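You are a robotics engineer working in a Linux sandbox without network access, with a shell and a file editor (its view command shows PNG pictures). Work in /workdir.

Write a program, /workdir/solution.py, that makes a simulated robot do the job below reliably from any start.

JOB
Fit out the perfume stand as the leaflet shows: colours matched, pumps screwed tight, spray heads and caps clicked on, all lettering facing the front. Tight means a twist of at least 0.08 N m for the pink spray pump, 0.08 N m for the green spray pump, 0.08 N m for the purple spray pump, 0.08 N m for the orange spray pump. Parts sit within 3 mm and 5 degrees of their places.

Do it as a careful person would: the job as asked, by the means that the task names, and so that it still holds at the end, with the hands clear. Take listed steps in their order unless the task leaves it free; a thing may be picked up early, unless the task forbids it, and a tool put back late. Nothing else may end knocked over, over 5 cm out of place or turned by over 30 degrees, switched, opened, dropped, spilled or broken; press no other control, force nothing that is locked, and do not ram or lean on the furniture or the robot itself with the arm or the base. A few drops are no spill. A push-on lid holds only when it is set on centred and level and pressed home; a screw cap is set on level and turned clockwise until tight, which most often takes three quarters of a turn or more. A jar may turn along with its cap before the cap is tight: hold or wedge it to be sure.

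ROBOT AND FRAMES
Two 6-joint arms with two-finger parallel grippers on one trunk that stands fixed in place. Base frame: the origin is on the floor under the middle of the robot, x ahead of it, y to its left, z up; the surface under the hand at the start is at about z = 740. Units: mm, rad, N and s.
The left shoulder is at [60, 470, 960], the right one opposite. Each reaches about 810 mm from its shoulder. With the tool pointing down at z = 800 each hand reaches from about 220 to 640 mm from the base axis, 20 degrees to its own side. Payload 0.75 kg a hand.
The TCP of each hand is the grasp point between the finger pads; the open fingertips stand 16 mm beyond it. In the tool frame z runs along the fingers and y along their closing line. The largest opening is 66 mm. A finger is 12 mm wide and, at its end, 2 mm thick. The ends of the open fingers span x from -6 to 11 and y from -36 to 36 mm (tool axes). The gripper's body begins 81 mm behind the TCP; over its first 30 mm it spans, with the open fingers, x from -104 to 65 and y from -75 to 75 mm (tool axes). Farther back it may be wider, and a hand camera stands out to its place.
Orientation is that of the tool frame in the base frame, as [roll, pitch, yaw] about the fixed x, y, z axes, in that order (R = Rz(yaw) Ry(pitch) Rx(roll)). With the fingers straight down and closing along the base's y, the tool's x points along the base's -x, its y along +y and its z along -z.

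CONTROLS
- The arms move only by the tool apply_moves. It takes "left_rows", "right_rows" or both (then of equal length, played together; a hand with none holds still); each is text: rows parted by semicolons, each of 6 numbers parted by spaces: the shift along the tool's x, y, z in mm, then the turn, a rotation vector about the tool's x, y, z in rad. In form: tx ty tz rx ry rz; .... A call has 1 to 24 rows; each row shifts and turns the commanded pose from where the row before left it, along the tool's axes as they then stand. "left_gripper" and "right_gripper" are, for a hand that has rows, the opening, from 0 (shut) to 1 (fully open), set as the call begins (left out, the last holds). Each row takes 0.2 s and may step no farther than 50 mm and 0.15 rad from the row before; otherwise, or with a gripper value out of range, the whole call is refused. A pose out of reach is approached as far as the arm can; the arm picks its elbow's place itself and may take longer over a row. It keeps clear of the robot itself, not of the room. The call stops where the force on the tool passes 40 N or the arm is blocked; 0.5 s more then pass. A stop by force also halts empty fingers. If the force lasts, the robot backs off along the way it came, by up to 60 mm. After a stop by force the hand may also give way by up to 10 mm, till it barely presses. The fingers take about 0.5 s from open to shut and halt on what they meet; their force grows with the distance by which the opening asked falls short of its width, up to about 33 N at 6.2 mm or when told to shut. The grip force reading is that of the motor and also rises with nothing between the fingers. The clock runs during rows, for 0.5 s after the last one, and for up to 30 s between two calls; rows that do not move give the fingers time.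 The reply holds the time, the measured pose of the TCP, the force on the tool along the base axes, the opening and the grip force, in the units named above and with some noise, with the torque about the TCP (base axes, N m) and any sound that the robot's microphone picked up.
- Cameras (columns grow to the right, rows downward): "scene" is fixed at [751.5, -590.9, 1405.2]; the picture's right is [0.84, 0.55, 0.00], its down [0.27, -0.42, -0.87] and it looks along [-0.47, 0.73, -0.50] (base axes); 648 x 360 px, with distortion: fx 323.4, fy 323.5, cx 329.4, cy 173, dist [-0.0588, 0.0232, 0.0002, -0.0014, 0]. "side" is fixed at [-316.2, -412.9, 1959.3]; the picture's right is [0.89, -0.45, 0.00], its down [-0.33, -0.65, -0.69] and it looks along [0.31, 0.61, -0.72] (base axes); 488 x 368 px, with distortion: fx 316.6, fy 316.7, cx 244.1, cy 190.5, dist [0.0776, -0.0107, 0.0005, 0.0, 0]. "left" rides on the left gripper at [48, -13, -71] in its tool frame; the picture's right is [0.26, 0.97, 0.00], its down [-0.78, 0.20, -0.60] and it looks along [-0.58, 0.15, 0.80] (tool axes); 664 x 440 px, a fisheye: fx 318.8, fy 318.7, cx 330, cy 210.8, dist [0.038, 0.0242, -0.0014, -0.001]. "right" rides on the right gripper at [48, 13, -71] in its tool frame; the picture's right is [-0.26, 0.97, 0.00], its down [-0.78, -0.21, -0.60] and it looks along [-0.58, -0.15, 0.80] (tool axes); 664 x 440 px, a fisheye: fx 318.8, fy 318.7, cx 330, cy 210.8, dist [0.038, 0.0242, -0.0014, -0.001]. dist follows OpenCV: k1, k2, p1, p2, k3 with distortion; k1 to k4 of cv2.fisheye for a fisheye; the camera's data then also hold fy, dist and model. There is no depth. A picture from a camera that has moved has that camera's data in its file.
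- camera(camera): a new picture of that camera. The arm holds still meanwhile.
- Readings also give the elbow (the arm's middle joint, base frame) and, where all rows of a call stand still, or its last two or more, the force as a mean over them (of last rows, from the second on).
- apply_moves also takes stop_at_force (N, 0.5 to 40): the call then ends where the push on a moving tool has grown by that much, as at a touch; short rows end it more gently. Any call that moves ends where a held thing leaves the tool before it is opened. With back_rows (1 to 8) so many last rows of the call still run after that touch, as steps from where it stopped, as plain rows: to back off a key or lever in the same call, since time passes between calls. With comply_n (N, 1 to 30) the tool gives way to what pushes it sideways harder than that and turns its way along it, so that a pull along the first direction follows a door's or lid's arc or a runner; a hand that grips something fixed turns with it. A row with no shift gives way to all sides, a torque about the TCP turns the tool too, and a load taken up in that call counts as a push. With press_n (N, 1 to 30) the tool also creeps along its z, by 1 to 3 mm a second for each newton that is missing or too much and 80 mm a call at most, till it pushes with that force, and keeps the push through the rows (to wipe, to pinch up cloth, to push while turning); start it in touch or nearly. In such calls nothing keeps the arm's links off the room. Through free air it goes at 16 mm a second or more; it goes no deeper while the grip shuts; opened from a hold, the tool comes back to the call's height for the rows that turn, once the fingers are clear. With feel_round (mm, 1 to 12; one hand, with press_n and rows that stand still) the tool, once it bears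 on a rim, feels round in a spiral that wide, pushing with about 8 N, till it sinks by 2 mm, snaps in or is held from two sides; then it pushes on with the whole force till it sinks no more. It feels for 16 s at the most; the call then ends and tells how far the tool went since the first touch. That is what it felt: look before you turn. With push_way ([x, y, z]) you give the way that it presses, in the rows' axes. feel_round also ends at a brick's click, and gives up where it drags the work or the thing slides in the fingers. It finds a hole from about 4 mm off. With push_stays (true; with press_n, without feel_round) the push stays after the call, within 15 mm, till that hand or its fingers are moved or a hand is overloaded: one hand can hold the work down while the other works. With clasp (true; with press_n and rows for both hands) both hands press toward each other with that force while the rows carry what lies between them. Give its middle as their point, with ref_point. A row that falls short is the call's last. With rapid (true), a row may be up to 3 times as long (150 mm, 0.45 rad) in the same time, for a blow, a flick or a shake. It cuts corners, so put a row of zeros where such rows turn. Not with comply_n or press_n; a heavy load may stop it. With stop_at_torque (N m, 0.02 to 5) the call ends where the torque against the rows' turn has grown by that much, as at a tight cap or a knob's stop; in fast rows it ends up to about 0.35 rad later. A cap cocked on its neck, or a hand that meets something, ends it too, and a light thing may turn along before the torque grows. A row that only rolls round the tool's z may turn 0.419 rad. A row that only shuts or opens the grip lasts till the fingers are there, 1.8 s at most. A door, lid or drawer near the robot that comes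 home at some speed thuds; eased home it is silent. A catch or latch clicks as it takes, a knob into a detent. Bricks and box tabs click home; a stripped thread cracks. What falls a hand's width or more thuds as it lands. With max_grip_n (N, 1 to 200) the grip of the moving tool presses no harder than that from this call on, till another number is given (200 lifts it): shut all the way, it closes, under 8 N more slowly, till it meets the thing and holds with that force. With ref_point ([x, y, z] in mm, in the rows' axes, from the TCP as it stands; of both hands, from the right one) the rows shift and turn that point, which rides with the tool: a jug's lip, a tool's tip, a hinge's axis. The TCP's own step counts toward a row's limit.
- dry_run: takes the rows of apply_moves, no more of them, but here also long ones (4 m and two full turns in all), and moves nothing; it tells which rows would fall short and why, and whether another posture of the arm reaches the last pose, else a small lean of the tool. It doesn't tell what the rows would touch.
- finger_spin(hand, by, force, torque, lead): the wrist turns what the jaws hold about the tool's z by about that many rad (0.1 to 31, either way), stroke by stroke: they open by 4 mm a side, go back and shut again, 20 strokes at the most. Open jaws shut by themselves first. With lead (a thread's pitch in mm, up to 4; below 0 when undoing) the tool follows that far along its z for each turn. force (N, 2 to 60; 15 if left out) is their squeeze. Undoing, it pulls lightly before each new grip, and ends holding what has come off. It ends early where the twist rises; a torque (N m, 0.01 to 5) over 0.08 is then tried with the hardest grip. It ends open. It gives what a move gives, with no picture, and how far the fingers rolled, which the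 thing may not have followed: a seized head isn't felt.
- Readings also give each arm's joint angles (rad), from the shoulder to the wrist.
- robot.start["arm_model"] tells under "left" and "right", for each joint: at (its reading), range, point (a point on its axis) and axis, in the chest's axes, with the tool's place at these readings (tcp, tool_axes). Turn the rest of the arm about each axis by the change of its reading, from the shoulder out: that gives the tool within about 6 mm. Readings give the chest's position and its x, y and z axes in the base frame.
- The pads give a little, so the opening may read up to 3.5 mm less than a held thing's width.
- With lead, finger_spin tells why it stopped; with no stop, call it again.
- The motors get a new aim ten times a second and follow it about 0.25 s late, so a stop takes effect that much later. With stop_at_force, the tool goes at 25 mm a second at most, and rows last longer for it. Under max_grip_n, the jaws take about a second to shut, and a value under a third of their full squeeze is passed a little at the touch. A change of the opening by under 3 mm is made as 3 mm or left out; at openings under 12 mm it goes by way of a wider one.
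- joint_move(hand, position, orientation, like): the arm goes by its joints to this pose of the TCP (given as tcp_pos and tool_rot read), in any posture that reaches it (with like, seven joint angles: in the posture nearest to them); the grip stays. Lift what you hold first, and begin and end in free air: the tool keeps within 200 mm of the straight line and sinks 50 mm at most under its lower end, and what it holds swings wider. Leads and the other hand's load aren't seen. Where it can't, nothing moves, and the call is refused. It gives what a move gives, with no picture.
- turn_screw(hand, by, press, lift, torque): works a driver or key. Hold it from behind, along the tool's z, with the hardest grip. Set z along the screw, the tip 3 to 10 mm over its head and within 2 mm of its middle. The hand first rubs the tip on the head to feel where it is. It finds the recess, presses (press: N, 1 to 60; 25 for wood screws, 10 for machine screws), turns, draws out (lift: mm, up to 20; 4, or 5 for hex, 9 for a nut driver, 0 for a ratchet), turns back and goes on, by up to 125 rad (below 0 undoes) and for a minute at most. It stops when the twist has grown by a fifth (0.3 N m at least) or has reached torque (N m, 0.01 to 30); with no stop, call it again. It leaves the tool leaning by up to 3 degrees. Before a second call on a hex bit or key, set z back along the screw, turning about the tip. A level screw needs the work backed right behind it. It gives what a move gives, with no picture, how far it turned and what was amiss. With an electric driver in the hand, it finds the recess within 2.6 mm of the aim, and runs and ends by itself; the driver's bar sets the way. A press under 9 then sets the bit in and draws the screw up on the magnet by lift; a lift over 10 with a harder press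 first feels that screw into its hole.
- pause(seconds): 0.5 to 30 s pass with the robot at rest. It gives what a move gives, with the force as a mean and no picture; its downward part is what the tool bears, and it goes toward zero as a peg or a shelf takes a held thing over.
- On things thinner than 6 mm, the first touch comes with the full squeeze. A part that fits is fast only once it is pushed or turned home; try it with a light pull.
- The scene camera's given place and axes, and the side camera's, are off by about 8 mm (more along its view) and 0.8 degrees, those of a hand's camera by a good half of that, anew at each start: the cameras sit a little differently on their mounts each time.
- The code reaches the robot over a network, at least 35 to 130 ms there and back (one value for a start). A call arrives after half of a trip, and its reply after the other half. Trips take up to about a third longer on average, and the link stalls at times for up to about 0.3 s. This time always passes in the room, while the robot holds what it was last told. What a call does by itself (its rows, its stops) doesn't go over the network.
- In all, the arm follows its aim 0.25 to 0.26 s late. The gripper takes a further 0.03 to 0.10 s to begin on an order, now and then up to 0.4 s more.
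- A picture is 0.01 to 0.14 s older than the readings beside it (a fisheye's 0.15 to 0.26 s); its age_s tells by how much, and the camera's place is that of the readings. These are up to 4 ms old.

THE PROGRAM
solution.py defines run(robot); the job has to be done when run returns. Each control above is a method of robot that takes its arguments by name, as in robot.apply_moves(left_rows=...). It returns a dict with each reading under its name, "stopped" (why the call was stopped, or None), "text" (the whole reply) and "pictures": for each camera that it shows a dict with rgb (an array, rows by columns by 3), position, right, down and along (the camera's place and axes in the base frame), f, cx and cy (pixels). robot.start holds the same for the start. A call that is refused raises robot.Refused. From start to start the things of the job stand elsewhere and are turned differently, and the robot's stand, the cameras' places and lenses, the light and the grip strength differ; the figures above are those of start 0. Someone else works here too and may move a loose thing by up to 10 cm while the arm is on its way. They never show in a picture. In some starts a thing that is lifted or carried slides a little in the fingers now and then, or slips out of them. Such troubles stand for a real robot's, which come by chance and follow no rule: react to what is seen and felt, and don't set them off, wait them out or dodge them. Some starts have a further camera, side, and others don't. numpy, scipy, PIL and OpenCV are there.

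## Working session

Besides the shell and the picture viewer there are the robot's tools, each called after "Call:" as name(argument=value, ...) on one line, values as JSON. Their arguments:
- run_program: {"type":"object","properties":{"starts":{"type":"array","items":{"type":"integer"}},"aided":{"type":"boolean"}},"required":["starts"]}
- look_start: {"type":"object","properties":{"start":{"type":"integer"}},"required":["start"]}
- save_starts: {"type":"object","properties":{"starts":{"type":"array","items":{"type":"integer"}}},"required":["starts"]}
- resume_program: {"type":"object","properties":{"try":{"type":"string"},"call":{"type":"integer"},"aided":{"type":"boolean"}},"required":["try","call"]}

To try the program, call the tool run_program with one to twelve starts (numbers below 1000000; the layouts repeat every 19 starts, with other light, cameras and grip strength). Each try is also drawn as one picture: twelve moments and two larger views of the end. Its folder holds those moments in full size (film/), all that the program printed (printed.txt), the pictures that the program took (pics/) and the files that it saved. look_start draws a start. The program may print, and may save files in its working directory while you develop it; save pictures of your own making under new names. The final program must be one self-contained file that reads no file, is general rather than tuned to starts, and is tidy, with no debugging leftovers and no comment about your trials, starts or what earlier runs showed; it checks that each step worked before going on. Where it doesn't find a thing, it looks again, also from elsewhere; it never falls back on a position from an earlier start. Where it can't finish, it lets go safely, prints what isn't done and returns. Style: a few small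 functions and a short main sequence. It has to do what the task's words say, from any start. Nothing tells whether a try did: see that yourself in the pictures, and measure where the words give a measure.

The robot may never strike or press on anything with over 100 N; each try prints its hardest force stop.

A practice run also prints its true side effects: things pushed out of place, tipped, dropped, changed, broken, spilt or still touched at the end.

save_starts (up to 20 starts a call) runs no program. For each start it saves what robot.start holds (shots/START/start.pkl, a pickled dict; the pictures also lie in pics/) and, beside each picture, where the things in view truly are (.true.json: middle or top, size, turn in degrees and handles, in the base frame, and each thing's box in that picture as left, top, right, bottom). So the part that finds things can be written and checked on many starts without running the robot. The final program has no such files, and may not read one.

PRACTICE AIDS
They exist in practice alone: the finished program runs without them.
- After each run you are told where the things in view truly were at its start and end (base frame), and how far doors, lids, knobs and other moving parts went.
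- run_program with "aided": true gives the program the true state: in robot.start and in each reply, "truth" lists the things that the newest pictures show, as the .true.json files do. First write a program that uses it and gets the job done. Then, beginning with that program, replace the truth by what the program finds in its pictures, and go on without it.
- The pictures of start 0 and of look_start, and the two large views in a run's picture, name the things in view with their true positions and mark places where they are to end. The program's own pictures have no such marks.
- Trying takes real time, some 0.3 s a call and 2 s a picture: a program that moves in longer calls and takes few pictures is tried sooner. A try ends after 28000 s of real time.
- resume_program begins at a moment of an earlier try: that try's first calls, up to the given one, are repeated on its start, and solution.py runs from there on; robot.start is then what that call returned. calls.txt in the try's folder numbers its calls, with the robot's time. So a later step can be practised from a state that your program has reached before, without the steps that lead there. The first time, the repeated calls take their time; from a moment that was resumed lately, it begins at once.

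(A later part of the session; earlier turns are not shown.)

```bash
cd /workdir && cat src/j_work.py src/k_main.py
```

```text
# ---------------------------------------------------------------- carrying parts to their places

# A place: poses that are all the same to a part; how far above them it meets an opening and how far above them that
# guides it; and the forces that push it home. More than one force means that it has to click.
Place = collections.namedtuple('Place', 'poses entry guided forces')
SEATS = {'bottle': (-20, 20, 20, [3]), 'pump': (63, 55, 18, [2]), 'head': (77.7, 6.5, 6.5, [9, 14, 19]),
         'cap': (59.9, 32, 13, [9, 14, 19]), 'plate': (-9, 27.7, 0, [3])}
THREAD, PITCH, TIGHT = 3 * np.pi, 3.2, 0.15
PLATE_TIP = rad(11)
BRUSH = 9.0  # The slot lies so near the caps that the usual margin round the hand has to be given up there.


def spun(part, pose, rolls=(0, -10, 10)):
    """The poses that differ from this one only by a turn that does not matter."""
    if part.kind not in ROUND:
        return [pose]
    if abs(pose[2, 2]) > 0.97:
        return [pose @ frame(rad(spin) * Z) for spin in range(0, 360, 15)]
    return [pose @ frame((np.arctan2(-pose[2, 0], pose[2, 1]) + roll) * Z) for roll in rad(rolls)]


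def tipping(side):
    """The name plate goes in corner first. It is held near its upper end, and pivots there until it is level."""
    pivot = shift(side * PLATE_ASIDE, 0, HANDLES['plate'][0].height)
    return pivot @ frame(-side * PLATE_TIP * Y) @ inv(pivot)


def place_at(part, pose, *way):
    return Place([pose @ tipping(side) for side in (1, -1)] if part.kind == 'plate' else spun(part, pose), *way)


def seat_of(bench, part):
    """Where a part belongs: in the stand, or on the bottle of its colour."""
    height, *way = SEATS[part.kind]
    if part.kind in ROUND:
        base = bench.parts['bottle', part.colour].pose
    else:
        base = bench.stand @ shift(*(SLOT if part.kind == 'plate' else POCKETS[COLOURS.index(part.colour)]))
    return place_at(part, base @ shift(z=height), *way)


def rests_for(bench, part, room):
    """Places to set a part down in between: on the bare table, or in the rack."""
    if part.kind == 'plate':
        return [place_at(part, pose, *SEATS['plate'][1:]) for pose in bench.holder]
    yaws, middle = rad(np.arange(0, 360, 30)), part.body.mean(0) * Z
    standing = [frame(yaw * Z) for yaw in {'bottle': yaws, 'pump': []}.get(part.kind, [0])]
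    side_up = np.round(np.arctan2(part.pose[2, 0], part.pose[2, 1]) / (np.pi / 2)) * np.pi / 2
    lying = [frame(yaw * Z) @ frame(rad(100.5 if part.kind == 'pump' else 90) * X) @ frame(side_up * Z) for yaw in yaws
             if part.kind == 'pump' or part.pose[2, 2] < 0.5]
    poses = [shift(*spot - carry(turn, middle) * [1, 1, 0] - carry(turn, part.corners)[:, 2].min() * Z) @ turn
             for spot in bench.bare for turn in standing + lying]
    rests = [place_at(part, pose, 0, 0, [2]) for pose in poses
             if room.gap(room.wide, shift(z=TRAY_TOP + 8), carry(pose, part.corners[::3]) * [1, 1, 0]) > 0]
    holes = [hole for hole in bench.holes if part.kind == 'pump' and room.gap(room.tight, shift(*hole), 5 * RING) > -5
             and (part is bench.held or norm(hole - part.pose[:3, 3]) > 15)]
    return rests + [place_at(part, shift(*hole), 48, 11, [2]) for hole in holes]


def place_costs(arms, part, handle, grasps, place, room):
    """For each arm and grasp, the cost at each of a place's poses."""
    poses, opening = np.array(place.poses), handle.width + 2 * handle.spare
    level = carry(poses[0], part.body)[:, 2].min() + 0.3
    tools = (poses[None] @ grasps[:, None]).reshape(-1, 4, 4)
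    return hand_costs(arms, tools, room, opening, level, max(place.entry + 25, 50)).reshape(len(arms), len(grasps), -1)


def plan(bench, part):
    """The arm, the grasp and the place for the next move of a part. After mishaps, chance helps to choose others."""
    handles, back = HANDLES[part.kind], BRUSH * bench.stand[:3, 1] * (part.kind == 'plate')
    room = Room(bench.floor, bench.furniture() + [solid + back for solid in bench.solids(part)])
    grasps, extras = map(np.array, zip(*(grasps_of(part.kind, handle) for handle in handles)))
    extras = extras[:, None] + np.random.default_rng(part.moves).uniform(0, 0.6 * min(part.mishaps, 3), (2, extras.shape[1]))

    def costs(place):
        return np.array([place_costs(bench.arms, part, *way, place, room) for way in zip(handles, grasps)])

    start = Place(spun(part, part.pose, range(-40, 41, 10)), 48 * (part.kind == 'pump' and part.pose[2, 2] > 0.9), 0, [])
    index, goal = first_leg(lambda place: (costs(place).min(-1) + extras / 2).ravel(),
                            start, seat_of(bench, part), rests_for(bench, part, room))
    if goal is None:
        lose(part, 'cannot be carried to its place')
    i, j, k = np.unravel_index(index, extras.shape)
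    part.pose, pose = (place.poses[costs(place)[i, j, k].argmin()] for place in (start, goal))
    part.handle = handles[i]
    return bench.arms[j], grasps[i, k], goal._replace(poses=[pose])


def reach_round(bench, arm, tool, handle):
    """Lowers the open fingers round a part."""
    opening = handle.width + 2 * handle.spare
    bench.move(arm, shift(z=bench.clearance(tool, max(opening, arm.opening), 20)) @ tool, opening, rest=1)
    for _ in range(4):
        miss = arm.descend(tool, handle.depth * Z, 1.3)
        if norm(miss[:2]) < 2.5 and abs(miss[2]) < 2.2:
            return
        if miss[2] > 7.5:
            break
        bench.rise(arm, 30)
    raise Blocked('the %s hand did not get to its place' % arm.side)


def squeeze(arm, part, force):
    arm.grip(0, 6, max_grip_n=force)
    note('grip', arm.opening, arm.reply[arm.side + '_gripper_force'])
    if not -2.5 < arm.opening - part.handle.width < 1.5:
        raise Trouble('the fingers did not close well on the ' + part.name)


def pick(bench, arm, part, grasp):
    """Takes a part and lifts it clear."""
    views = bench.look_along(arm, part.pose @ grasp, carry(part.pose, part.body))
    locate(bench, part, views)
    if turn_right_way(views, part, bench.solids(part)) or any(p.pose is None and not p.searches for p in bench.parts.values()):
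        raise Trouble('things are not as they seemed')
    reach_round(bench, arm, part.pose @ grasp, part.handle)
    squeeze(arm, part, part.handle.force)
    off = inv(arm.tool()) @ part.pose @ grasp
    bench.held, bench.hold = part, frame(turn_of(off) * Y, off[:3, 3] * [1, 0, 1]) @ inv(grasp)
    bench.rise(arm)


def let_go(bench, arm):
    part = bench.held
    arm.relax()
    bench.held, part.pose = None, part.pose if part.fitted else arm.tool() @ bench.hold
    part.last, part.inspected = part.middle(), False
    arm.grip(part.handle.width + (3.6 if part.kind == 'plate' else 2 * part.handle.spare))
    bench.rise(arm, 45)


def lower(bench, arm, place):
    """Lowers the held part into a place and pushes it home. Gives its pose there, or None."""
    part, pose = bench.held, place.poses[0]
    for _ in range(2):
        tool = shift(z=place.entry + 2) @ pose @ inv(bench.hold)
        bench.move(arm, shift(z=max(bench.clearance(tool, arm.opening, 0) - 10, 25)) @ tool, rest=1)
        if measure_hold(bench, [bench.picture(arm)]) < 3:
            break
    heights, tool = carry(pose, part.corners)[:, 2], pose @ inv(bench.hold)
    tip = carry(bench.hold, part.corners[heights < heights.min() + 0.5].mean(0))
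    miss = arm.descend(shift(z=place.entry + 2) @ tool, tip, 1 if place.entry else 3)
    if miss[2] > 7.5 or place.entry and norm(miss[:2]) > 2.5:
        return None
    return slot_in(bench, arm, place) if part.kind == 'plate' else press_in(bench, arm, place, tip)


def press_in(bench, arm, place, tip):
    """Goes straight on down. A pump that is nearly home is never drawn back, as it would take its bottle along."""
    pose, clicks, snaps = place.poses[0], len(place.forces) > 1, arm.snaps
    tool, last, home = pose @ inv(bench.hold), 4.5 if clicks else 2, 16 if bench.held.kind == 'pump' else 3
    for height in np.r_[np.arange(place.entry - 5, last + 3, -12), last] if place.entry else []:
        point = tip if height > place.guided else bench.hold[:3, 3]
        spot = carry(tool if height > place.guided - 6 else arm.tool(), point)
        short = arm.glide(point, np.r_[spot[:2], carry(tool, point)[2] + height])[2]
        if arm.snaps == snaps and short > (4.5 if clicks else 3) and height + short > home:
            return None
    for force in place.forces:
        left = arm.push(tool[2, 3], force)
        if arm.snaps > snaps or not clicks and left < home:
            return pose


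def slot_in(bench, arm, place):
    """Wags the name plate's low corner down into the slot, feels that it is in, and levels the plate against the slot's end."""
    pose, side = place.poses[0], np.sign(place.poses[0][2, 0])
    tool, grip, ahead = pose @ inv(bench.hold), bench.held.handle.depth * Z, -side * unit(pose[:3, 0] * [1, 1, 0])
    path = arm.straight(shift(*(place.entry - 13) * Z + ahead) @ tool, 1)
    path[:, 5] += 0.016 * np.arcsin(np.sin(np.linspace(0, 4 * np.pi, len(path) + 1)[1:]))
    arm.follow(path)
    note('wagged', carry(arm.tool(), grip) - carry(tool, grip))
    twists = [arm.roll(angle, 0.025) for angle in (0.04, -0.08, 0.04)]
    note('twists', twists)
    if twists[0] - twists[1] < 0.17:
        pivot, sunk = shift(*grip), max(place.entry - arm.tool()[2, 3] + tool[2, 3], 0)
        bench.hold = pivot @ frame(side * sunk / (60 + PLATE_ASIDE) * bench.hold[:3, 1]) @ inv(pivot) @ bench.hold
        return None
    for height, press in ((11, 5), (3, 4)):
        arm.glide(grip, carry(tool, grip) + height * Z + press * ahead)
    arm.push(tool[2, 3], place.forces[0])
    bench.hold = inv(arm.tool()) @ pose @ inv(tipping(side))
    return arm.tool() @ bench.hold


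def seat(bench, arm, place):
    """Puts the held part into its seat, measuring the two afresh before each attempt."""
    part = bench.held
    for attempt in range(8):
        before = seat_of(bench, part).poses[0]
        views = bench.look_along(arm, shift(z=0.3 * place.entry) @ place.poses[0] @ inv(bench.hold))
        measure_hold(bench, views)
        steady = measure_stand(bench, views)
        if steady and part.kind in ROUND:
            confirm_stack(bench, arm, views, part.colour)
        place = place._replace(poses=[seat_of(bench, part).poses[0] @ inv(before) @ place.poses[0]])
        if not steady:
            continue
        nudge = 0.35 * np.sqrt(attempt) * (attempt > 1) * frame(2.4 * attempt * Z)[:3, 0]
        pose = lower(bench, arm, place._replace(poses=[shift(*nudge) @ place.poses[0]]))
        if pose is not None:
            part.pose, part.fitted, part.turned, part.tight = shift(*-nudge) @ pose, True, 0.0, False
            return let_go(bench, arm)
        arm.relax()
        bench.rise(arm)
    raise Trouble('the %s does not go into its seat' % part.name)


def set_down(bench, arm, place):
    """Sets the held part down at a rest."""
    if lower(bench, arm, place) is None and (place.entry or arm.tool()[2, 3] > (place.poses[0] @ inv(bench.hold))[2, 3] + 8):
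        raise Trouble('the %s does not go into its rest' % bench.held.name)
    let_go(bench, arm)


def transfer(bench, part):
    """Carries a part to its seat, or to a rest from which it gets there more easily."""
    inspect(bench, part)
    arm, grasp, place = plan(bench, part)
    final = any(np.allclose(place.poses[0], pose) for pose in seat_of(bench, part).poses)
    note('TRANSFER', part.name, arm.side, 'lean', np.degrees(np.arccos(-np.array([(p @ grasp)[2, 2] for p in (part.pose, place.poses[0])]).clip(-1, 1))), final, place.poses[0][:3, 3])
    pick(bench, arm, part, grasp)
    (seat if final else set_down)(bench, arm, place)
    if final:
        check_seat(bench, arm, part)


def upright_grasp(bench, pump):
    """The arm and the tool pose that are most in line with a pump, with the wrist wound back."""
    spot = carry(pump.pose, pump.handle.height * Z)
    for lean in range(15):
        for arm in sorted(bench.arms, key=lambda arm: norm(arm.shoulder - spot) - 100 * (arm in bench.out)):
            joints = arm.solve(leaning(arm, spot, lean) @ down() @ shift(z=-pump.handle.depth))
            tool = arm.tool(np.r_[joints[:5], -2.7])
            if not np.isnan(joints).any() and arm.reaches(tool, 0.1) and arm.reaches(shift(z=45) @ tool):
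                note('SCREW', pump.name, arm.side, lean)
                return arm, tool
    raise Trouble('no hand can turn the ' + pump.name)


def screw(bench, pump):
    """Turns a pump clockwise, stroke by stroke, until the fingers slip on it at their hardest grip."""
    arm, tool = upright_grasp(bench, pump)
    before = pump.pose
    views = bench.look_along(arm, tool @ frame(2.7 * Z))
    if not measure_stand(bench, views):
        raise Trouble('the stand has been moved')
    confirm_stack(bench, arm, views, pump.colour)
    tool = shift(*(pump.pose - before)[:3, 3]) @ tool @ shift(-PAD * (THREAD < pump.turned < THREAD + 1.5))
    reach_round(bench, arm, tool, pump.handle)
    while True:
        angle = min(THREAD + 0.55 - pump.turned if pump.turned < THREAD else 0.7 * (pump.turned - THREAD), 5.3)
        sink = np.clip(THREAD - pump.turned, 0, angle) * PITCH / 2 / np.pi
        squeeze(arm, pump, 200)
        twist = arm.roll(angle, 0.23 if angle > 2 else 0.1, sink)
        pump.turned, pump.pose, tool = pump.turned + angle, shift(z=-sink) @ pump.pose, shift(z=-sink) @ tool
        note('stroke', np.degrees(pump.turned), twist, arm.opening, arm.tool()[:3, 3] - tool[:3, 3], arm.reply['text'].partition('heard')[2])
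        pump.tight = pump.turned > THREAD and twist > TIGHT
        arm.grip(31)
        if pump.turned > THREAD:
            return bench.rise(arm, 45)
        arm.roll(-angle, 0.41)
        if norm(arm.tool()[:3, 3] - tool[:3, 3]) > 1.5:
            bench.rise(arm)
            reach_round(bench, arm, tool, pump.handle)


def check_seat(bench, arm, part):
    """Looks at a part that has gone in without a click. A bottle with its label the wrong way counts as loose again."""
    if part.kind == 'plate':
        check_plate(bench, part)
    if part.kind == 'bottle':
        views = [bench.picture(arm)]
        if not measure_stack(bench, views, part.colour):
            views = bench.look_along(arm, shift(z=-30) @ arm.tool())
            measure_stand(bench, views)
            confirm_stack(bench, arm, views, part.colour)
        turn_right_way(views, part, bench.solids(part))
        inspect(bench, part)
        part.fitted = part.pose[:3, 1] @ bench.stand[:3, 1] > 0.9


def recover(bench):
    """Frees the hand after a mishap: what it still holds is set down, and it rises clear."""
    for arm in list(bench.out) if bench.upsets else []:
        part = bench.held
        if part and arm.opening < part.handle.width / 2:
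            part.pose, part.last, bench.held = None, arm.tool()[:3, 3], None
        if bench.held is None:
            arm.grip(min(arm.opening + 10, OPEN))
        arm.relax()
        bench.rise(arm, 30)
        if bench.held:
            room, grasp, chance = bench.room(), inv(bench.hold)[None], np.random.default_rng(bench.upsets)
            options = [(cost + norm(pose[:3, 3] - arm.tool()[:3, 3]) / 200 + (bench.upsets - 1) * chance.uniform(), place._replace(poses=[pose]))
                       for place in rests_for(bench, part, room)
                       for pose, cost in zip(place.poses, place_costs([arm], part, part.handle, grasp, place, room)[0, 0]) if cost < np.inf]
            if not options:
                raise Trouble('there is no place to set the %s down' % part.name)
            set_down(bench, arm, min(options, key=lambda option: option[0])[1])
    bench.upsets = 0


# ---------------------------------------------------------------- the job

STEPS = ('bottle', 'pump', 'head', 'cap', 'plate')


def next_part(bench):
    """The part to work on, in the leaflet's order. One that gives trouble waits for the others of its kind."""
    due = [part for part in bench.parts.values() if not part.done() and part.mishaps < 8 and part.moves < 16
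           and (part.kind not in ROUND or bench.parts[STEPS[STEPS.index(part.kind) - 1], part.colour].done())]
    return min(due, key=lambda part: (STEPS.index(part.kind), part.mishaps // 2), default=None)


def work_on(bench, part):
    recover(bench)
    search(bench, part)
    if part.pose is None:
        raise Trouble('the %s is not to be seen' % part.name)
    (screw if part.fitted else transfer)(bench, part)


def withdraw(bench):
    recover(bench)
    for arm in bench.arms:
        bench.park(arm)


def attempt(bench, step, *arguments):
    """Does a step, and tells whether it worked."""
    try:
        step(bench, *arguments)
        return True
    except (Trouble, bench.arms[0].robot.Refused, ValueError) as trouble:
        note('TROUBLE', trouble, '' if isinstance(trouble, Trouble) else traceback.format_exc())
        print(trouble)
        bench.upsets += 1
        return False


def run(robot):
    bench = Bench(robot)
    surveyed = any(attempt(bench, survey) for _ in range(2))
    while surveyed and next_part(bench):
        part = next_part(bench)
        part.moves += 1
        part.mishaps += not attempt(bench, work_on, part)
    any(attempt(bench, withdraw) for _ in range(3))
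    print('Not done:', ', '.join(part.name for part in bench.parts.values() if not part.done()) or 'nothing')
```

```bash
cd /workdir && cat src/g_plan.py src/h_bench.py
```

```text
# ---------------------------------------------------------------- room to move, and the choice of grasps

CELL, MAP_CORNER, MAP_SIZE = 2.0, np.array([-100, -900]), (550, 900)
BASE_PLATE = block(140, 800, TABLE, 833) + 38 * X
PAD = 2.0
BODY = np.array([(x, y, z) for z, xs, ys in (
    (-60, (30, 48, 66), (-22, 0, 22)), (-81, (-35, -13, 8, 30), np.linspace(-75, 75, 8)), (-84, (-104, -81, -58), (-27, 0, 27)),
    (-111, (-35, 30), (-75, 75)), (-135, (-104, -70), (-27, 27)), (-150, (-45, 0, 45), (-45, 0, 45)), (-200, (-50, 0, 50), (-50, 0, 50)))
    for x in xs for y in ys])

# Where a part is held: height on it, depth beyond the tool point, width, spare room a side, force, and extra cost.
Handle = collections.namedtuple('Handle', 'height depth width spare force cost')
HANDLES = {'bottle': [Handle(46, 7, 32, 6, 25, 0)],
           'pump': [Handle(12, 10, 19.2, 6, 25, 0), Handle(14, 10, 19.2, 6, 25, 0.4)]
           + [Handle(height, 12, 3, 4, 15, 4) for height in (-20, -32, -43)],
           'head': [Handle(8.5, 10, 12.4, 5, 25, 0), Handle(8.5, 13, 12.4, 5, 25, 2)],
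           'cap': [Handle(26, 5, 26, 4, 20, 0)],
           'plate': [Handle(18.5, 12.3, 3, 4, 200, 0)]}
PLATE_ASIDE = 40


def cells(points):
    return (np.asarray(points)[..., :2] - MAP_CORNER) / CELL


def finger_points(opening):
    """Points all over both fingers, in the tool frame."""
    corners = fingers(opening)
    corners[..., 1] = np.clip(corners[..., 1], -opening / 2 - 27, opening / 2 + 27)
    shares = np.array([0, 0.08, 0.17, 0.3, 0.45, 0.65, 0.85])[:, None, None, None]
    sections = np.concatenate([corners[:, 0] + shares * (corners[:, 1] - corners[:, 0]), corners[:, 1:].swapaxes(0, 1)])
    weights = np.array([[(1 - a) * (1 - b), (1 - a) * b, a * (1 - b), a * b] for a in np.linspace(0, 1, 4) for b in (0, 0.5, 1)])
    return (weights @ sections).reshape(-1, 3)


class Room:
    """Height maps of the things on the table, widened by margins."""

    def __init__(self, floor, solids):
        heights = np.full(MAP_SIZE, floor, np.float32)
        for corners in sorted(solids, key=lambda corners: corners[:, 2].max()):
            hull = cv2.convexHull((cells(corners)[:, ::-1] * 8).round().astype(np.int32))
            cv2.fillConvexPoly(heights, hull, float(corners[:, 2].max()), shift=3)
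        self.tight, self.easy, self.wide = (
            cv2.dilate(np.maximum(heights, floor + more), cv2.getStructuringElement(cv2.MORPH_ELLIPSE, (size, size)))
            for size, more in ((3, 0), (7, 0), (15, 15)))
        self.narrow = cv2.erode(heights, cv2.getStructuringElement(cv2.MORPH_ELLIPSE, (3, 3)))

    @staticmethod
    def gap(heights, poses, points):
        """For each pose, how far its points stay above a height map."""
        spots = points @ poses[..., :3, :3].swapaxes(-1, -2) + poses[..., None, :3, 3]
        i, j = np.moveaxis(np.clip(cells(spots) + 0.5, 0, np.subtract(MAP_SIZE, 1)).astype(int), -1, 0)
        return (spots[..., 2] - heights[i, j]).min(-1)

    def headroom(self, poses, opening, load=None, close=False):
        """How far the hand and its load could sink and still travel safely, or at least pass close by."""
        points = np.vstack([finger_points(opening)[::2], BODY] + ([] if load is None else [load]))
        return self.gap(self.easy, poses, points) - 5 if close else self.gap(self.wide, poses, points) - 15


def route(arm, goal, room, opening, load=None):
    """A joint path to a pose that keeps clear of everything, by rising and pulling in at its ends if need be."""
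    ends = np.array([arm.tool(), goal])
    turns = [[q for rise, pull in ((0, 0), (25, 0), (60, 0), (30, 30), (110, 0), (60, 70), (110, 50), (160, 100), (160, 200))
              for q in [arm.solve(shift(*rise * Z + pull * unit((arm.shoulder - end[:3, 3]) * [1, 1, 0])) @ end)]
              if within_limits(q, -0.05) or not rise] for end in ends]
    ways = [np.array([arm.joints, a, b, turns[1][0]]) for a, b in itertools.product(*turns) if within_limits(turns[1][0], -0.05)]
    ways.sort(key=lambda stops: abs(np.diff(stops, axis=0)).max(1).sum())
    for close in (False, True):
        least = min(room.headroom(ends, opening, load, close).min(), 0) - 1
        for path in map(joint_path, ways):
            steps = np.vstack([np.linspace(a, b, 4)[1:] for a, b in zip([arm.joints, *path], path)])
            if all(room.headroom(arm.tool(q), opening, load, close) >= least for q in steps):
                return path
    raise NoWay('the %s hand finds no free way' % arm.side)


def grasps_of(kind, handle):
    """Tool poses in the part's frame, from above and leaning about the closing line, and their extra costs."""
    spins = rad({'bottle': (0, 90, 180, 270), 'plate': (0, 180)}.get(kind, (90, 270)))
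    leans = rad(np.r_[0, np.outer([5, 10, 15, 20, 30, 40, 50, 60, 75, 90, 100, 110, 125], [1, -1]).ravel()])
    grasps = [(frame(spin * Z, (aside, 0, handle.height + 2.5 * abs(np.sin(lean)) * (kind == 'pump')))
               @ frame((np.pi + lean) * Y) @ shift(-PAD, 0, -handle.depth),
               handle.cost + abs(lean) + 2 * lean ** 2 * (kind in ROUND))
              for spin in spins for lean in leans for aside in ((PLATE_ASIDE, -PLATE_ASIDE) if kind == 'plate' else [0])]
    return tuple(map(np.array, zip(*grasps)))


def hand_costs(arms, tools, room, opening, level, lift):
    """For each arm and tool pose, how awkward it is to come down to it. Infinite where that cannot be done."""
    costs = np.full((len(arms), len(tools)), np.inf)
    usable = np.flatnonzero((abs(tools[:, 2, 1]) < 0.66) & (tools[:, 2, 2] < -0.35))
    usable = usable[np.any([arm.reaches(tools[usable], 0.03) for arm in arms], 0)]
    if not len(usable):
        return costs
    tools, tips = tools[usable], finger_points(opening)
    free = ((room.gap(room.narrow, tools, tips) > 0.5) & (room.gap(room.wide, tools, BODY) > 4)
            & ((tools[:, 2, :3] @ tips.T).min(1) + tools[:, 2, 3] > level))
    cost = 2 * np.arccos(-tools[:, 2, 2].clip(-1, 1)) + 8 * abs(tools[:, 2, 1])
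    cost += 1.5 * (room.gap(room.easy, tools, tips) < 0.5) + 10 * (room.gap(room.tight, tools, tips) < 0.5)
    hovers = tools.copy()
    hovers[:, 2, 3] += np.maximum(-room.headroom(tools, opening), lift)
    for row, arm in zip(costs, arms):
        joints = np.array([arm.solve(tools), arm.solve(hovers)])
        margins = np.minimum(joints - LOWEST, HIGHEST - joints).min(0)
        strain = (np.clip(1 - margins / 0.35, 0, 1) ** 2).sum(1) + 0.1 * abs(joints[0, :, 5])
        strain += 2 * np.clip(1.3 - joints[0, :, 2], 0, 1) ** 2
        row[usable] = np.where(free & (margins > 0.03).all(1), cost + 2 * strain, np.inf)
    return costs


def first_leg(costs, start, goal, rests):
    """The hand and grasp (as an index) and the place to carry a part to: the goal, else a rest on the way to it."""
    places, table, here, rest_table = [goal], costs(goal)[None], costs(start), None
    best = np.inf, None, None
    for _ in range(4):
        i, grasp = np.unravel_index(np.argmin(table + here), table.shape)
        if table[i, grasp] + here[grasp] < best[0]:
            best = table[i, grasp] + here[grasp], grasp, places[i]
        if best[0] < 8 or not rests:
            break
        rest_table = np.array([costs(place) for place in rests]) if rest_table is None else rest_table
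        places, table = rests, rest_table + (rest_table + table.min(0)).min(1, keepdims=True) + 4
    note('plan', round(best[0], 1))
    return best[1:]


# ---------------------------------------------------------------- the bench: moving about and looking

def down(heading=0.0, pitch=0.0, roll=0.0, at=(0, 0, 0)):
    """A pose with the fingers down and the camera looking along the heading."""
    return frame(heading * Z, at) @ frame(-pitch * Y) @ frame(roll * X) @ frame(np.pi * Y)


def gaze(point, distance, heading, pitch, roll=0.0):
    """A tool pose from which the camera sees a point clear of the fingers."""
    return down(heading, pitch, roll, point) @ shift(0.24 * distance - 48, 0, 71 - distance)


def leaning(arm, point, angle):
    """A turn about a point that tips a hand above it back towards the shoulder."""
    return frame(rad(angle) * np.cross(unit((point - arm.shoulder) * [1, 1, 0]), Z), point)


class Bench:
    """The arms and all that is known about the things on the table."""

    def __init__(self, robot):
        self.arms = [Arm(robot, side) for side in ('left', 'right')]
        self.parts = {(kind, colour): Part(kind, colour) for kind in ('bottle', 'pump', 'head', 'cap') for colour in COLOURS}
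        self.parts['plate', 'gold'] = Part('plate', 'gold')
        self.stand, self.fixtures, self.views, self.holes, self.holder, self.bare = None, [BASE_PLATE], [], [], [], []
        self.floor, self.out, self.held, self.hold, self.upsets = TABLE + 85, set(self.arms), None, None, 0

    def solids(self, *without):
        return [solid for part in self.parts.values() if part not in without for solid in part.solids()]

    def furniture(self):
        return self.fixtures + ([] if self.stand is None else [carry(self.stand, block(120, 42.5, -30, 0))])

    def room(self, *without):
        return Room(self.floor, self.furniture() + self.solids(self.held, *without))

    def load(self):
        return None if self.held is None else carry(self.hold, self.held.corners[::5])

    def shift_stand(self, pose):
        """Takes a new pose of the stand, and moves what is in it along."""
        for part in self.parts.values():
            if part.fitted:
                part.pose = pose @ inv(self.stand) @ part.pose
        self.stand = pose

    def park(self, arm):
        if arm in self.out:
            arm.follow(route(arm, down(at=(290, 500 * arm.sign, 1020)), self.room(), arm.opening, self.load()))
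            self.out.remove(arm)

    def move(self, arm, goal, opening=None, rest=0):
        """Takes a hand to a pose, with the other one out of its way."""
        for other in self.out - {arm}:
            self.park(other)
        self.out.add(arm)
        path = route(arm, goal, self.room(), max(arm.opening, opening or 0), self.load())
        last = path[-2] if len(path) > 1 else arm.joints
        path = [*path[:-1], (last + 3 * path[-1]) / 4, path[-1]]
        arm.follow(path, rest, **({} if opening is None else {arm.side + '_gripper': opening / OPEN}))

    def clearance(self, tool, opening, least):
        """How far above a pose the hand is clear of everything."""
        return max(least, -float(self.room().headroom(tool, opening, self.load())))

    def rise(self, arm, least=20):
        """Lifts a hand straight up until it is clear, or as far as it reaches."""
        tool = arm.tool()
        goals = [shift(z=up) @ tool for up in np.linspace(self.clearance(tool, arm.opening, least), 0, 9)]
        arm.line(next((goal for goal in goals if arm.reaches(goal, -0.04)), tool), 10)

    def usable(self, arm, poses):
        """Those of some poses that a hand can safely take."""
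        poses = np.array(poses)
        poses = poses[arm.reaches(poses, 0.04)]
        return poses[self.room().headroom(poses, OPEN if self.held is None else arm.opening, self.load()) > 0]

    def look(self, arm, poses):
        """A picture from the first of these poses that the hand can get to, or None."""
        for pose in self.usable(arm, poses)[:4]:
            try:
                self.move(arm, pose, OPEN if self.held is None else None, rest=2)
            except NoWay:
                continue
            return self.picture(arm)

    def picture(self, arm):
        view = View(arm)
        view.load = [] if self.held is None else [carry(arm.tool() @ self.hold, corners) for corners, _ in self.held.pieces]
        return view

    def share_seen(self, arm, tool, points):
        """The share of some points that a hand's camera would see from a pose, with the fingers open."""
        view = next(view for view in self.views if view.arm is arm)
        return (view.labels_at(view.lens(carry(inv(tool @ arm.mount()), points))) != LABEL['hidden']).mean()

    def look_along(self, arm, tool, points=None):
        """Two pictures of the place that a tool pose aims at, from its left and its right, with some points in sight."""
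        inward, views = unit((arm.shoulder - tool[:3, 3]) * [1, 1, 0]), []
        for side in (1, -1):
            poses = [shift(*up * Z + pull * inward) @ tool @ shift(-ahead, side * aside, -back)
                     for pull in (0, 25, 60) for back in (55, 75, 100, 130) for aside, ahead, up in SIDE_STEPS]
            if points is not None:
                poses.sort(key=lambda pose: -min(round(5 * self.share_seen(arm, pose, points) - 0.3), 5))
            views.append(self.look(arm, poses))
        if not any(views):
            raise NoWay('the %s hand cannot look there' % arm.side)
        return [view for view in views if view]

    def circle(self, arm, centre, stations):
        """Pictures of a place from many sides. A station is a turn, a pitch, a roll and a distance."""
        bearing = np.arctan2(*(centre - arm.shoulder)[1::-1])
        views = [self.look(arm, [leaning(arm, centre, lean) @ gaze((0, 0, 0), distance + more, bearing + rad(turn), rad(pitch), rad(roll))
                                 for more in (0, 30, 60, 120) for lean in range(0, 50, 5)]) for turn, pitch, roll, distance in stations]
        return [view for view in views if view]

    def overview(self, arm, height):
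        """Pictures of this arm's half of the table."""
        views = [self.look(arm, [down(rad(heading) * arm.sign, rad(pitch), 0, (x, y * arm.sign, height))])
                 for x, y, pitch, heading in OVERVIEW]
        return [view for view in views if view]

    def nearest_arm(self, point):
        return min(self.arms, key=lambda arm: norm(arm.shoulder - point))


SIDE_STEPS = ((28, 15, 0), (28, 15, 25), (28, 0, 20), (28, -15, 0), (10, 30, 10), (10, -10, 0), (15, 0, 45))
OVERVIEW = ((230, 400, 0, 0), (390, 390, 12, 10), (390, 220, 12, 0), (230, 230, 0, 0), (230, 60, 0, 0), (360, 50, 12, -15))
STATIONS = ((0, 0, 0, 290), (60, 0, 0, 230), (100, 0, 20, 250), (45, 30, 0, 270),
            (0, 35, 0, 300), (-45, 25, 0, 260), (-100, 0, -20, 250), (-60, 0, 0, 230))


def calibrate_on_stand(bench):
    """Finds the stand and calibrates both arms on it."""
    for height in (1000, 1060):
        bench.views = [view for arm in bench.arms for view in bench.overview(arm, height)]
        sightings = [found for found in map(spot_stand, bench.views) if found]
        if sightings:
            break
    else:
        raise Trouble('the stand is not to be seen')
    bench.stand = max(sightings, key=lambda found: found[1][1].hits().sum())[0]
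    stand_marks = [edges for _, marks in sightings for edges in marks]
    finger_marks = [finger_edges(view) for view in bench.views]
    bench.stand = calibrate(bench.arms, bench.stand, stand_marks, finger_marks)
    for arm in bench.arms[::-1]:
        for view in bench.circle(arm, bench.stand[:3, 3], STATIONS):
            bench.views.append(view)
            found = spot_stand(view, bench.stand) or spot_stand(view)
            stand_marks += found[1] if found else []
        bench.stand = calibrate(bench.arms, bench.stand, stand_marks, finger_marks)
    for view in bench.views:
        view.place()
    for arm in bench.arms:
        arm.white = white_of([view for view in bench.views if view.arm is arm], bench.stand)


def add_holders(bench):
    """The pumps' rack and the plate's holder, which lie under those parts."""
    pumps = [bench.parts['pump', colour].pose for colour in COLOURS]
    bench.holes = [np.r_[pose[:2, 3], RACK_TOP] for pose in pumps if pose is not None and pose[2, 2] > 0.9]
    if len(bench.holes) > 1:
        a, b = max(itertools.combinations(bench.holes, 2), key=lambda pair: norm(pair[0] - pair[1]))
        rack = frame(np.arctan2(*(b - a)[1::-1]) * Z, (a + b) / 2 * [1, 1, 0])
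        bench.fixtures.append(carry(rack, block(157 - norm(b - a) / 2, 15, TABLE, RACK_TOP)))
    if bench.parts['plate', 'gold'].pose is not None:
        bench.holder = bench.parts['plate', 'gold'].alike()
        bench.fixtures.append(carry(bench.holder[0], block(66, 9, -9, 9)))


def survey(bench):
    """Finds everything on the table."""
    calibrate_on_stand(bench)
    bench.fixtures += find_leaflet(bench.views)
    bench.bare = bare_table(bench.views)
    identify(bench, bench.views, list(bench.parts.values()))
    search(bench)
    add_holders(bench)
    bench.floor = TABLE
```

```bash
cd /workdir && cat src/i_watch.py src/e_parts.py
```

```text
# ---------------------------------------------------------------- keeping track of the things

def identify(bench, views, parts, low=WORKSPACE[0], high=WORKSPACE[1]):
    """Looks for parts in pictures, and tells which way round they are."""
    known = {None: [solid for solid in bench.fixtures if solid[:, 2].max() > RACK_TOP + 1]}
    for part in bench.parts.values():
        known.setdefault(part.colour, []).extend([] if part in parts else part.solids())
    find_parts(views, parts, known, low, high)
    for part in parts:
        if part.pose is not None:
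            turn_right_way(views, part, bench.solids(part))
            part.last, part.inspected = part.middle(), False
        note('identify', part.name, None if part.pose is None else (part.pose[:3, 3], part.pose[:3, 2]), part.evidence)


def search(bench, wanted=None):
    """Looks for each lost part from several sides: where it was last, or by its like, and then all over the table."""
    for part in bench.parts.values():
        if part.pose is None and (part is wanted or not part.searches):
            part.searches += 1
            like = [other.last for other in bench.parts.values() if other.kind == part.kind and other.last is not None]
            centre = np.r_[(np.mean(like or [bench.stand[:3, 3]], 0) if part.last is None else part.last)[:2], STAND_TOP]
            views = bench.circle(bench.nearest_arm(centre), centre, np.roll(STATIONS, part.searches, 0)[[0, 1, 3, 4, 6]])
            identify(bench, views, [part], centre - 160, centre + 160)
            if part.pose is None:
                views += [view for arm in bench.arms for view in bench.overview(arm, 1040 - 13 * (part.searches % 6))]
                identify(bench, views, [part])


def lose(part, why):
    part.pose, part.fitted = None, False
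    raise Trouble('the %s %s' % (part.name, why))


def look_at(bench, part, pose):
    """A picture that shows where a pose has a part's mark, as squarely as a hand can manage; or None."""
    points, facing, room, options = carry(pose, part.mark.points), pose[:3, :3] @ part.mark.facing, bench.room(part), []
    spot = points.mean(0)
    points = np.vstack([spot + 12 * RING[::4], spot + 1.3 * (points[::3] - spot)])
    for bearing, out, up in itertools.product(rad(np.arange(0, 360, 30)), (70, 120, 170), (130, 190)):
        eye = spot + up * Z - out * np.array([np.cos(bearing), np.sin(bearing), 0])
        sharpness = unit(eye - spot) @ facing / norm(eye - spot)
        if sharpness > 0.0012 and room.gap(room.tight, np.eye(4), np.linspace(spot, eye, 30)[1:]) > 0:
            for arm, turn, lean in itertools.product(bench.arms, rad([0, -45, 45]), (0, 20, 40)):
                tool = leaning(arm, eye, lean) @ down(bearing + turn) @ shift(*-arm.mount()[:3, 3])
                if arm.reaches(tool, 0.04) and bench.share_seen(arm, tool, points) == 1:
                    options.append((sharpness * (1 if arm in bench.out else 0.6) - 1e-5 * lean, arm, tool))
    options.sort(key=lambda option: -option[0])
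    for arm in dict.fromkeys(arm for _, arm, _ in options):
        view = bench.look(arm, [tool for _, other, tool in options if other is arm])
        if view:
            return view


def inspect(bench, part):
    """Looks at a part from more sides while it is not clear which way round it is."""
    tried = []
    while not part.inspected:
        rivals = [pose for pose, evidence in zip(part.alike(), part.evidence) if evidence > part.evidence[0] - 0.7]
        untried = [pose for pose in rivals if not any(np.allclose(pose, other, atol=0.1) for other in tried)]
        part.inspected = len(rivals) == 1 or not untried
        if not part.inspected:
            tried.append(untried[0])
            view = look_at(bench, part, untried[0])
            turn_right_way([view] if view else [], part, bench.solids(part))
            note('inspect', part.name, bool(view), part.evidence)


def notice_moves(bench, views):
    """Marks as lost the loose parts in whose places the pictures show nothing."""
    for part in bench.parts.values():
        if part.pose is not None and not part.fitted and part is not bench.held:
            points = part.middle() + 0.6 * (carry(part.pose, part.body[::5]) - part.middle())
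            near = [view.past(in_front(view, part, bench.furniture())) for view in views
                    if norm(view.eye[:3, 3] - part.middle()) < 300]
            counts = votes(near, points).sum(1) / len(points)
            if counts[LABEL['wood']] + counts[LABEL['grey']] > 1.5 and counts[LABEL[part.colour]] < 0.02:
                note('gone', part.name, counts)
                part.pose = None


def locate(bench, part, views):
    """Measures a loose part in close pictures."""
    others = [view.past(in_front(view, part, bench.solids(part))) for view in views]
    pose, _ = refine(others, part, part.pose)
    note('locate', part.name, pose[:3, 3] - part.pose[:3, 3], np.degrees(turn_of(pose @ inv(part.pose))), resemblance(others, part, pose))
    if resemblance(others, part, pose) < 0.7:
        lose(part, 'is not where it was')
    part.pose = pose
    part.last = part.middle()
    notice_moves(bench, views)


def measure_hold(bench, views):
    """Measures how the held part sits between the fingers. Gives how far it has moved there."""
    part, before = bench.held, bench.hold
    if part.kind == 'plate':  # The camera sees it edge-on, which tells less than the grasp does.
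        return 0
    alike = bench.solids(*[other for other in bench.parts.values() if other.colour != part.colour or other is part])
    in_hand = [view.past(alike) for view in views]
    for view in in_hand:
        view.eye = view.arm.mount()
    downward = unit(views[0].arm.tool()[2, :3] * [-1, 0, -1])
    axes = frame(np.column_stack([np.cross(Y, downward), Y, downward]), (PAD, 0, part.handle.depth))
    fits = []
    for drop, tilt in itertools.product((0, 4, 8), rad([0, -12, 12])):
        pose, edges, _ = fit(part_edges(in_hand, part.colour, part.pieces), axes @ frame(tilt * Y, drop * Z) @ inv(axes) @ before,
                             [0.01, 0.04, 0.01, 0.7, 0.4, 2], (10, 6, 4, 2, 2), axes)
        fits.append((share_found(edges, 15) - 0.1 * bool(fits), pose))
        if fits[0][0] > 0.6:
            break
    share, pose = max(fits, key=lambda found: found[0])
    note('hold', part.name, (inv(axes) @ pose @ inv(before) @ axes)[:3, 3], np.degrees(turn_of(inv(axes) @ pose @ inv(before) @ axes)), np.round([f[0] for f in fits], 2), sum(e.free.sum() for e in edges), views[0].opening)
    bench.hold = pose if share > 0.4 else before
    for view in views:
        view.load = [carry(view.arm.tool(view.joints) @ bench.hold, corners) for corners, _ in part.pieces]
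    return norm(carry(before, part.corners) - carry(bench.hold, part.corners), axis=1).max()


def fit_stand(bench, views, guess, reaches=(12, 8, 5, 3, 2, 2)):
    """Fits the stand's edges where the parts leave them in sight. Gives its pose and the edges."""
    solids = [carry(guess @ inv(bench.stand), solid) if part.fitted else solid
              for part in bench.parts.values() if part is not bench.held for solid in part.solids()]
    clear = [view.past(solids + view.load) for view in views]
    return fit(stand_edges(clear), guess, [0.002, 0.002, 0.04, 4, 4, 1.5], reaches)[:2]


def measure_stand(bench, views):
    """Measures the stand in close pictures. Tells whether it is still about where it was."""
    pose, edges = fit_stand(bench, views, bench.stand)
    note('stand', pose[:3, 3] - bench.stand[:3, 3], np.degrees(turn_of(pose @ inv(bench.stand))), share_found(edges), sum(e.free.sum() for e in edges))
    if in_sight(edges) > 40 and share_found(edges) < 0.35:
        find_stand_again(bench)
        return False
    bench.shift_stand(frame(yaw_of(pose) * Z, pose[:3, 3]))
    return True


def find_stand_again(bench):
    """Looks for the stand round its last place."""
    centre, arm = bench.stand[:3, 3], next(iter(bench.out))
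    views = bench.circle(arm if bench.held else bench.nearest_arm(centre), centre, STATIONS[::2])
    guesses = [bench.stand] + [guess for view in views
                               for guess in stand_guesses(view, centre, 120, yaw_of(bench.stand) + rad(np.arange(-45, 46, 5)))[:3]]
    fits = [fit_stand(bench, views, guess, (10, 8, 6, 4, 3, 2)) for guess in guesses]
    pose, edges = max(fits, key=lambda found: sum(marks.hits().sum() for marks in found[1]))
    note('stand again', pose[:3, 3] - centre, share_found(edges))
    if share_found(edges) > 0.4:
        bench.shift_stand(frame(yaw_of(pose) * Z, pose[:3, 3]))


def stack_of(bench, colour):
    """The parts of a colour that are in the stand, from the bottom up."""
    return [part for part in bench.parts.values() if part.colour == colour and part.fitted]


def measure_stack(bench, views, colour):
    """Fits a bottle in the stand, with what is on it, to pictures. Tells whether the top part is there, or None if it is hidden."""
    stack = stack_of(bench, colour)
    bottle, pieces = stack[0], [(block(15.9, 15.9, 20, 58.2, 1.3), True)] + (stack[0].pieces[1:] if len(stack) == 1 else [])
    for part in stack[1:]:
        height = carry(inv(bottle.pose), part.pose[:3, 3])[2]
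        pieces = [piece for piece in pieces if piece[0][:, 2].min() < height - 3] + [(c + height * Z, paint) for c, paint in part.top]
    clear = [view.past(view.load + in_front(view, bottle, bench.solids(bench.held, *stack))) for view in views]
    pose, edges, _ = fit(part_edges(clear, colour, pieces), bottle.pose, [0.002, 0.002, 0.02, 1.5, 1.5, 1], (8, 6, 4, 3, 2, 2))
    top = [marks for marks in edges if len(stack) == 1 or marks.points[:, 2].min() > height - 0.1]
    note('stack', stack[-1].name, pose[:3, 3] - bottle.pose[:3, 3], share_found(edges), share_found(top), sum(e.free.sum() for e in top))
    change = pose @ inv(bottle.pose)
    for part in stack if len(views) == 2 else []:
        part.pose = change @ part.pose
    return bool(share_found(top) > 0.25) if in_sight(top) > 12 else None


def confirm_stack(bench, arm, views, colour):
    """Measures a stack. Its top part counts as lost if it is not locked on and further pictures do not show it either."""
    top = stack_of(bench, colour)[-1]
    if measure_stack(bench, views, colour) is False and (top.kind == 'bottle' or not top.done()):
        if not measure_stack(bench, bench.circle(arm, top.middle(), STATIONS[1::2]), colour):
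            lose(top, 'is not in its seat')


def check_plate(bench, plate):
    """A name plate whose upper edge slopes rests on the stand with one end, and counts as loose again."""
    view = look_at(bench, plate, plate.pose)
    views = [view] if view else bench.circle(bench.nearest_arm(plate.middle()), plate.middle(), STATIONS[1::2])
    counts = votes(views, carry(plate.pose, patch(range(-50, 51, 4), (13, 16, 19), 0))).sum(1)
    if counts[LABEL['gold']] + counts[LABEL['wood']] < 0.25 * counts[:-1].sum():
        lose(plate, 'is not in its slot')
    band = patch(range(-50, 51), np.arange(13, 38, 0.5), 0).reshape(101, -1, 3)

    def sharpness(slope):
        profiles = [np.log(view.from_above(carry(plate.pose @ frame(slope * Y), band))[0] + 10).mean(0) for view in views]
        return sum((np.diff(profile, axis=0) ** 2).sum() for profile in profiles)

    slope = max((0, 0.08, -0.08), key=sharpness)
    note('plate', len(views), counts / counts.sum(), [10 * sharpness(s) for s in (0, 0.08, -0.08)])
    plate.pose, plate.fitted = plate.pose @ frame(slope * Y, (-75 * slope, 0, 60 * abs(slope))), not slope


# ---------------------------------------------------------------- the parts and how they look

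COLOURS = ('pink', 'green', 'purple', 'orange')
ROUND = ('pump', 'head', 'cap')
RING = np.column_stack([f(np.arange(32) * np.pi / 16) for f in (np.cos, np.sin, np.zeros_like)])


def drum(radius, low, high, bevel=0.0):
    return np.vstack([r * RING + z * Z for r, z in ((radius - bevel, low), (radius, low + bevel),
                                                    (radius, high - bevel), (radius - bevel, high))])


def block(x, y, low, high, bevel=0.0):
    half, signs = np.array([x, y, (high - low) / 2]), np.array(list(itertools.product((-1, 1), repeat=3)))
    return np.vstack([signs * (half - bevel * (1 - axis)) for axis in np.eye(3)]) + (low + high) / 2 * Z


# Convex pieces of each kind of part, and whether they are painted. The front is towards -y.
PIECES = {
    'bottle': [(block(15.9, 15.9, 0, 58.2, 1.3), True), (drum(7.5, 58.2, 70, 0.8), False)],
    'pump': [(drum(12.3, 0, 2), True), (drum(9.6, 2, 14.8, 0.7), True), (drum(5, 14.8, 17.8), True),
             (drum(1.9, 17.8, 27, 0.3), False), (drum(3.2, -11, 0), False), (drum(1.5, -48, -11), False)],
    'head': [(drum(6.2, 0, 14.2, 0.5), True)],
    'cap': [(drum(13.1, 0, 39.4, 1.0), True)],
    'plate': [(block(60, 1.5, 0, 22), True)],
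}


def outlines(view, pose, pieces, spacing=3.0):
    """Points and tangents on each piece's outline that no other piece hides, and the outlines in pixels."""
    eye = carry(inv(pose), view.eye[:3, 3])
    chains, polygons = [], []
    for corners, _ in pieces:
        ahead = unit(corners.mean(0) - eye)
        across = unit(np.cross(ahead, (0.6, 0.7, 0.1)))
        flat = (corners - eye) @ np.array([across, np.cross(ahead, across)]).T / ((corners - eye) @ ahead)[:, None]
        hull = cv2.convexHull((flat * 320).astype(np.float32), clockwise=True, returnPoints=False)[:, 0]
        loop = np.r_[hull, hull[0]]
        length = np.r_[0, np.cumsum(norm(np.diff(flat[loop], axis=0), axis=1))] * 320
        at = np.linspace(0, length[-1], int(length[-1] / spacing) + 6, endpoint=False)
        side = np.searchsorted(length, at, 'right') - 1
        edges = corners[loop[side + 1]] - corners[loop[side]]
        points = corners[loop[side]] + edges * ((at - length[side]) / np.diff(length)[side])[:, None]
        chains.append((points, unit(edges)))
        polygons.append(view.project(carry(pose, points)).astype(np.float32))
    seen = []
    for i, (points, tangents) in enumerate(chains):
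        keep = np.ones(len(points), bool)
        for j, (corners, painted) in enumerate(pieces):
            low, high = corners[:, 2].min(), corners[:, 2].max()
            behind = (eye[2] > high) if pieces[i][0][:, 2].mean() > high else (eye[2] < low)
            if j != i and not (behind and painted != pieces[i][1]):
                keep &= np.array([cv2.pointPolygonTest(polygons[j], tuple(map(float, p)), True) < -1.5 for p in polygons[i]])
        seen.append((points[keep], tangents[keep]))
    return seen, polygons


# Name, range of hue, least saturation and least brightness. Later lines overrule earlier ones.
TINTS = (('glare', 0, 360, -1, 240), ('glare', 170, 350, 0.09, 200), ('wood', 24, 60, 0.13, 0), ('gold', 35, 56, 0.43, 0),
         ('pink', 315, 365, 0.24, 0), ('green', 85, 170, 0.24, 0), ('purple', 245, 298, 0.24, 0),
         ('orange', 5, 23, 0.42, 0), ('orange', 5, 31, 0.62, 0), ('orange', 5, 35, 0.43, 215))
PALE_TINTS = (('wood', 45, 90, 0.06, 0), ('green', 125, 185, 0.12, 0), ('purple', 260, 297, 0.12, 0), ('pink', 297, 355, 0.08, 0))
LABEL = {name: i for i, name in enumerate([*COLOURS, 'gold', 'wood', 'grey', 'glare', 'hidden'])}


def sorted_by_tint(colours, white, tints, otherwise):
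    hue, saturation, value = np.moveaxis(cv2.cvtColor((colours / white).astype(np.float32), cv2.COLOR_RGB2HSV), -1, 0)
    labels, brightness = np.full(hue.shape, LABEL[otherwise], np.uint8), colours.max(-1)
    saturation[saturation * value < 7] = 0
    for name, low, high, least, dimmest in tints:
        labels[((hue - low) % 360 < high - low) & (saturation > least) & (brightness > dimmest)] = LABEL[name]
    return labels


def labels_of(colours, white):
    """Sorts pixels by hue and saturation. Overexposed ones have lost the camera's colour cast."""
    labels = sorted_by_tint(colours, white, TINTS, 'grey')
    return np.where(labels == LABEL['glare'], sorted_by_tint(colours, 1, PALE_TINTS, 'glare'), labels)


def white_of(views, stand):
    """The colour that the grey top of the stand has in these pictures."""
    grid = carry(stand, level_grid(np.arange(-115, 115, 3), np.r_[-38, -35, -22, -18, -14, -10, 34, 38], 0))
    colours = np.vstack([image[free] for image, free in (view.from_above(grid) for view in views)])
    return np.median(colours / colours.mean(1, keepdims=True), 0)


def paint_edge(view, colour, painted):
    def strength(profile):
        labels = labels_of(profile, view.arm.white)
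        own, other = labels == LABEL[colour], (labels < LABEL['wood']) & (labels != LABEL[colour])
        inside, outside = own[:, :-8] | own[:, 2:-6], own[:, 8:]
        shining = (labels[:, :-8] == LABEL['glare']) & (labels[:, 8:] != LABEL['glare'])
        gate = np.select([outside, inside, shining], [0.1, 1, 0.7], 0.3) if painted else np.where(own[:, :-8], 0.1, 0.6)
        return np.minimum(any_edge(profile), 0.25 + 0.2 * any_edge(profile)) * gate * ~other[:, :-8]
    return strength


def part_edges(views, colour, *models):
    return lambda pose, reach: [Edges(view, pose, points, tangents, paint_edge(view, colour, painted), reach)
                                for view in views for pieces in models
                                for (points, tangents), (_, painted) in zip(outlines(view, pose, pieces)[0], pieces)
                                if len(points)]


def patch(xs, zs, y):
    return np.array([(x, y, z) for x in xs for z in zs])


def disc(radius):
    return np.vstack([RING[::4] * 0.2, RING[::2] * 0.5, RING[1::2] * 0.75, RING]) * radius


# What tells apart the poses of a part that have the same outline: the step from one such pose to the next and
# their number; then the place, facing and size of the mark (a label, an opening or lettering), and its contrast.
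Mark = collections.namedtuple('Mark', 'step count points facing size contrast')
MARKS = {'bottle': Mark(frame(np.pi / 2 * Z), 4, patch(np.linspace(-9, 9, 6), [23, 26, 29, 41, 45, 49], -15.9), -Y, 20, 0),
         'pump': Mark(np.eye(4), 1, disc(9), -Z, 0, 1),
         'head': Mark(frame(np.pi * X, 14.2 * Z), 2, disc(4), -Z, 8, 0.1),
         'cap': Mark(frame(np.pi * X, 39.4 * Z), 2, disc(10), -Z, 20, 0.14),
         'plate': Mark(frame(np.pi * Z), 2, patch(np.linspace(-45, 45, 46), [11.5, 13, 14.5], -1.5), -Y, 8, 0.1)}


class Part:
    """A loose part. Its pose is None until it has been seen."""

    def __init__(self, kind, colour):
        self.kind, self.colour, self.name = kind, colour, '%s %s' % (colour, kind)
        self.pieces, self.mark, self.pose, self.fitted = PIECES[kind], MARKS[kind], None, False
        self.corners = np.vstack([corners for corners, _ in self.pieces])
        self.top = [(block(60, 1.5, 9, 22), True)] if kind == 'plate' else self.pieces[:4]
        self.body = np.vstack([corners for corners, painted in self.top if painted])
        self.evidence, self.inspected, self.last, self.handle = np.zeros(self.mark.count), False, None, None
        self.searches, self.mishaps, self.moves, self.turned, self.tight = 0, 0, 0, 0.0, False

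    def done(self):
        return self.fitted and (self.tight or self.kind != 'pump')

    def solids(self):
        return [] if self.pose is None else [carry(self.pose, corners) for corners, _ in self.pieces]

    def middle(self):
        return carry(self.pose, self.body.mean(0))

    def alike(self):
        return [self.pose @ np.linalg.matrix_power(self.mark.step, k) for k in range(self.mark.count)]
```

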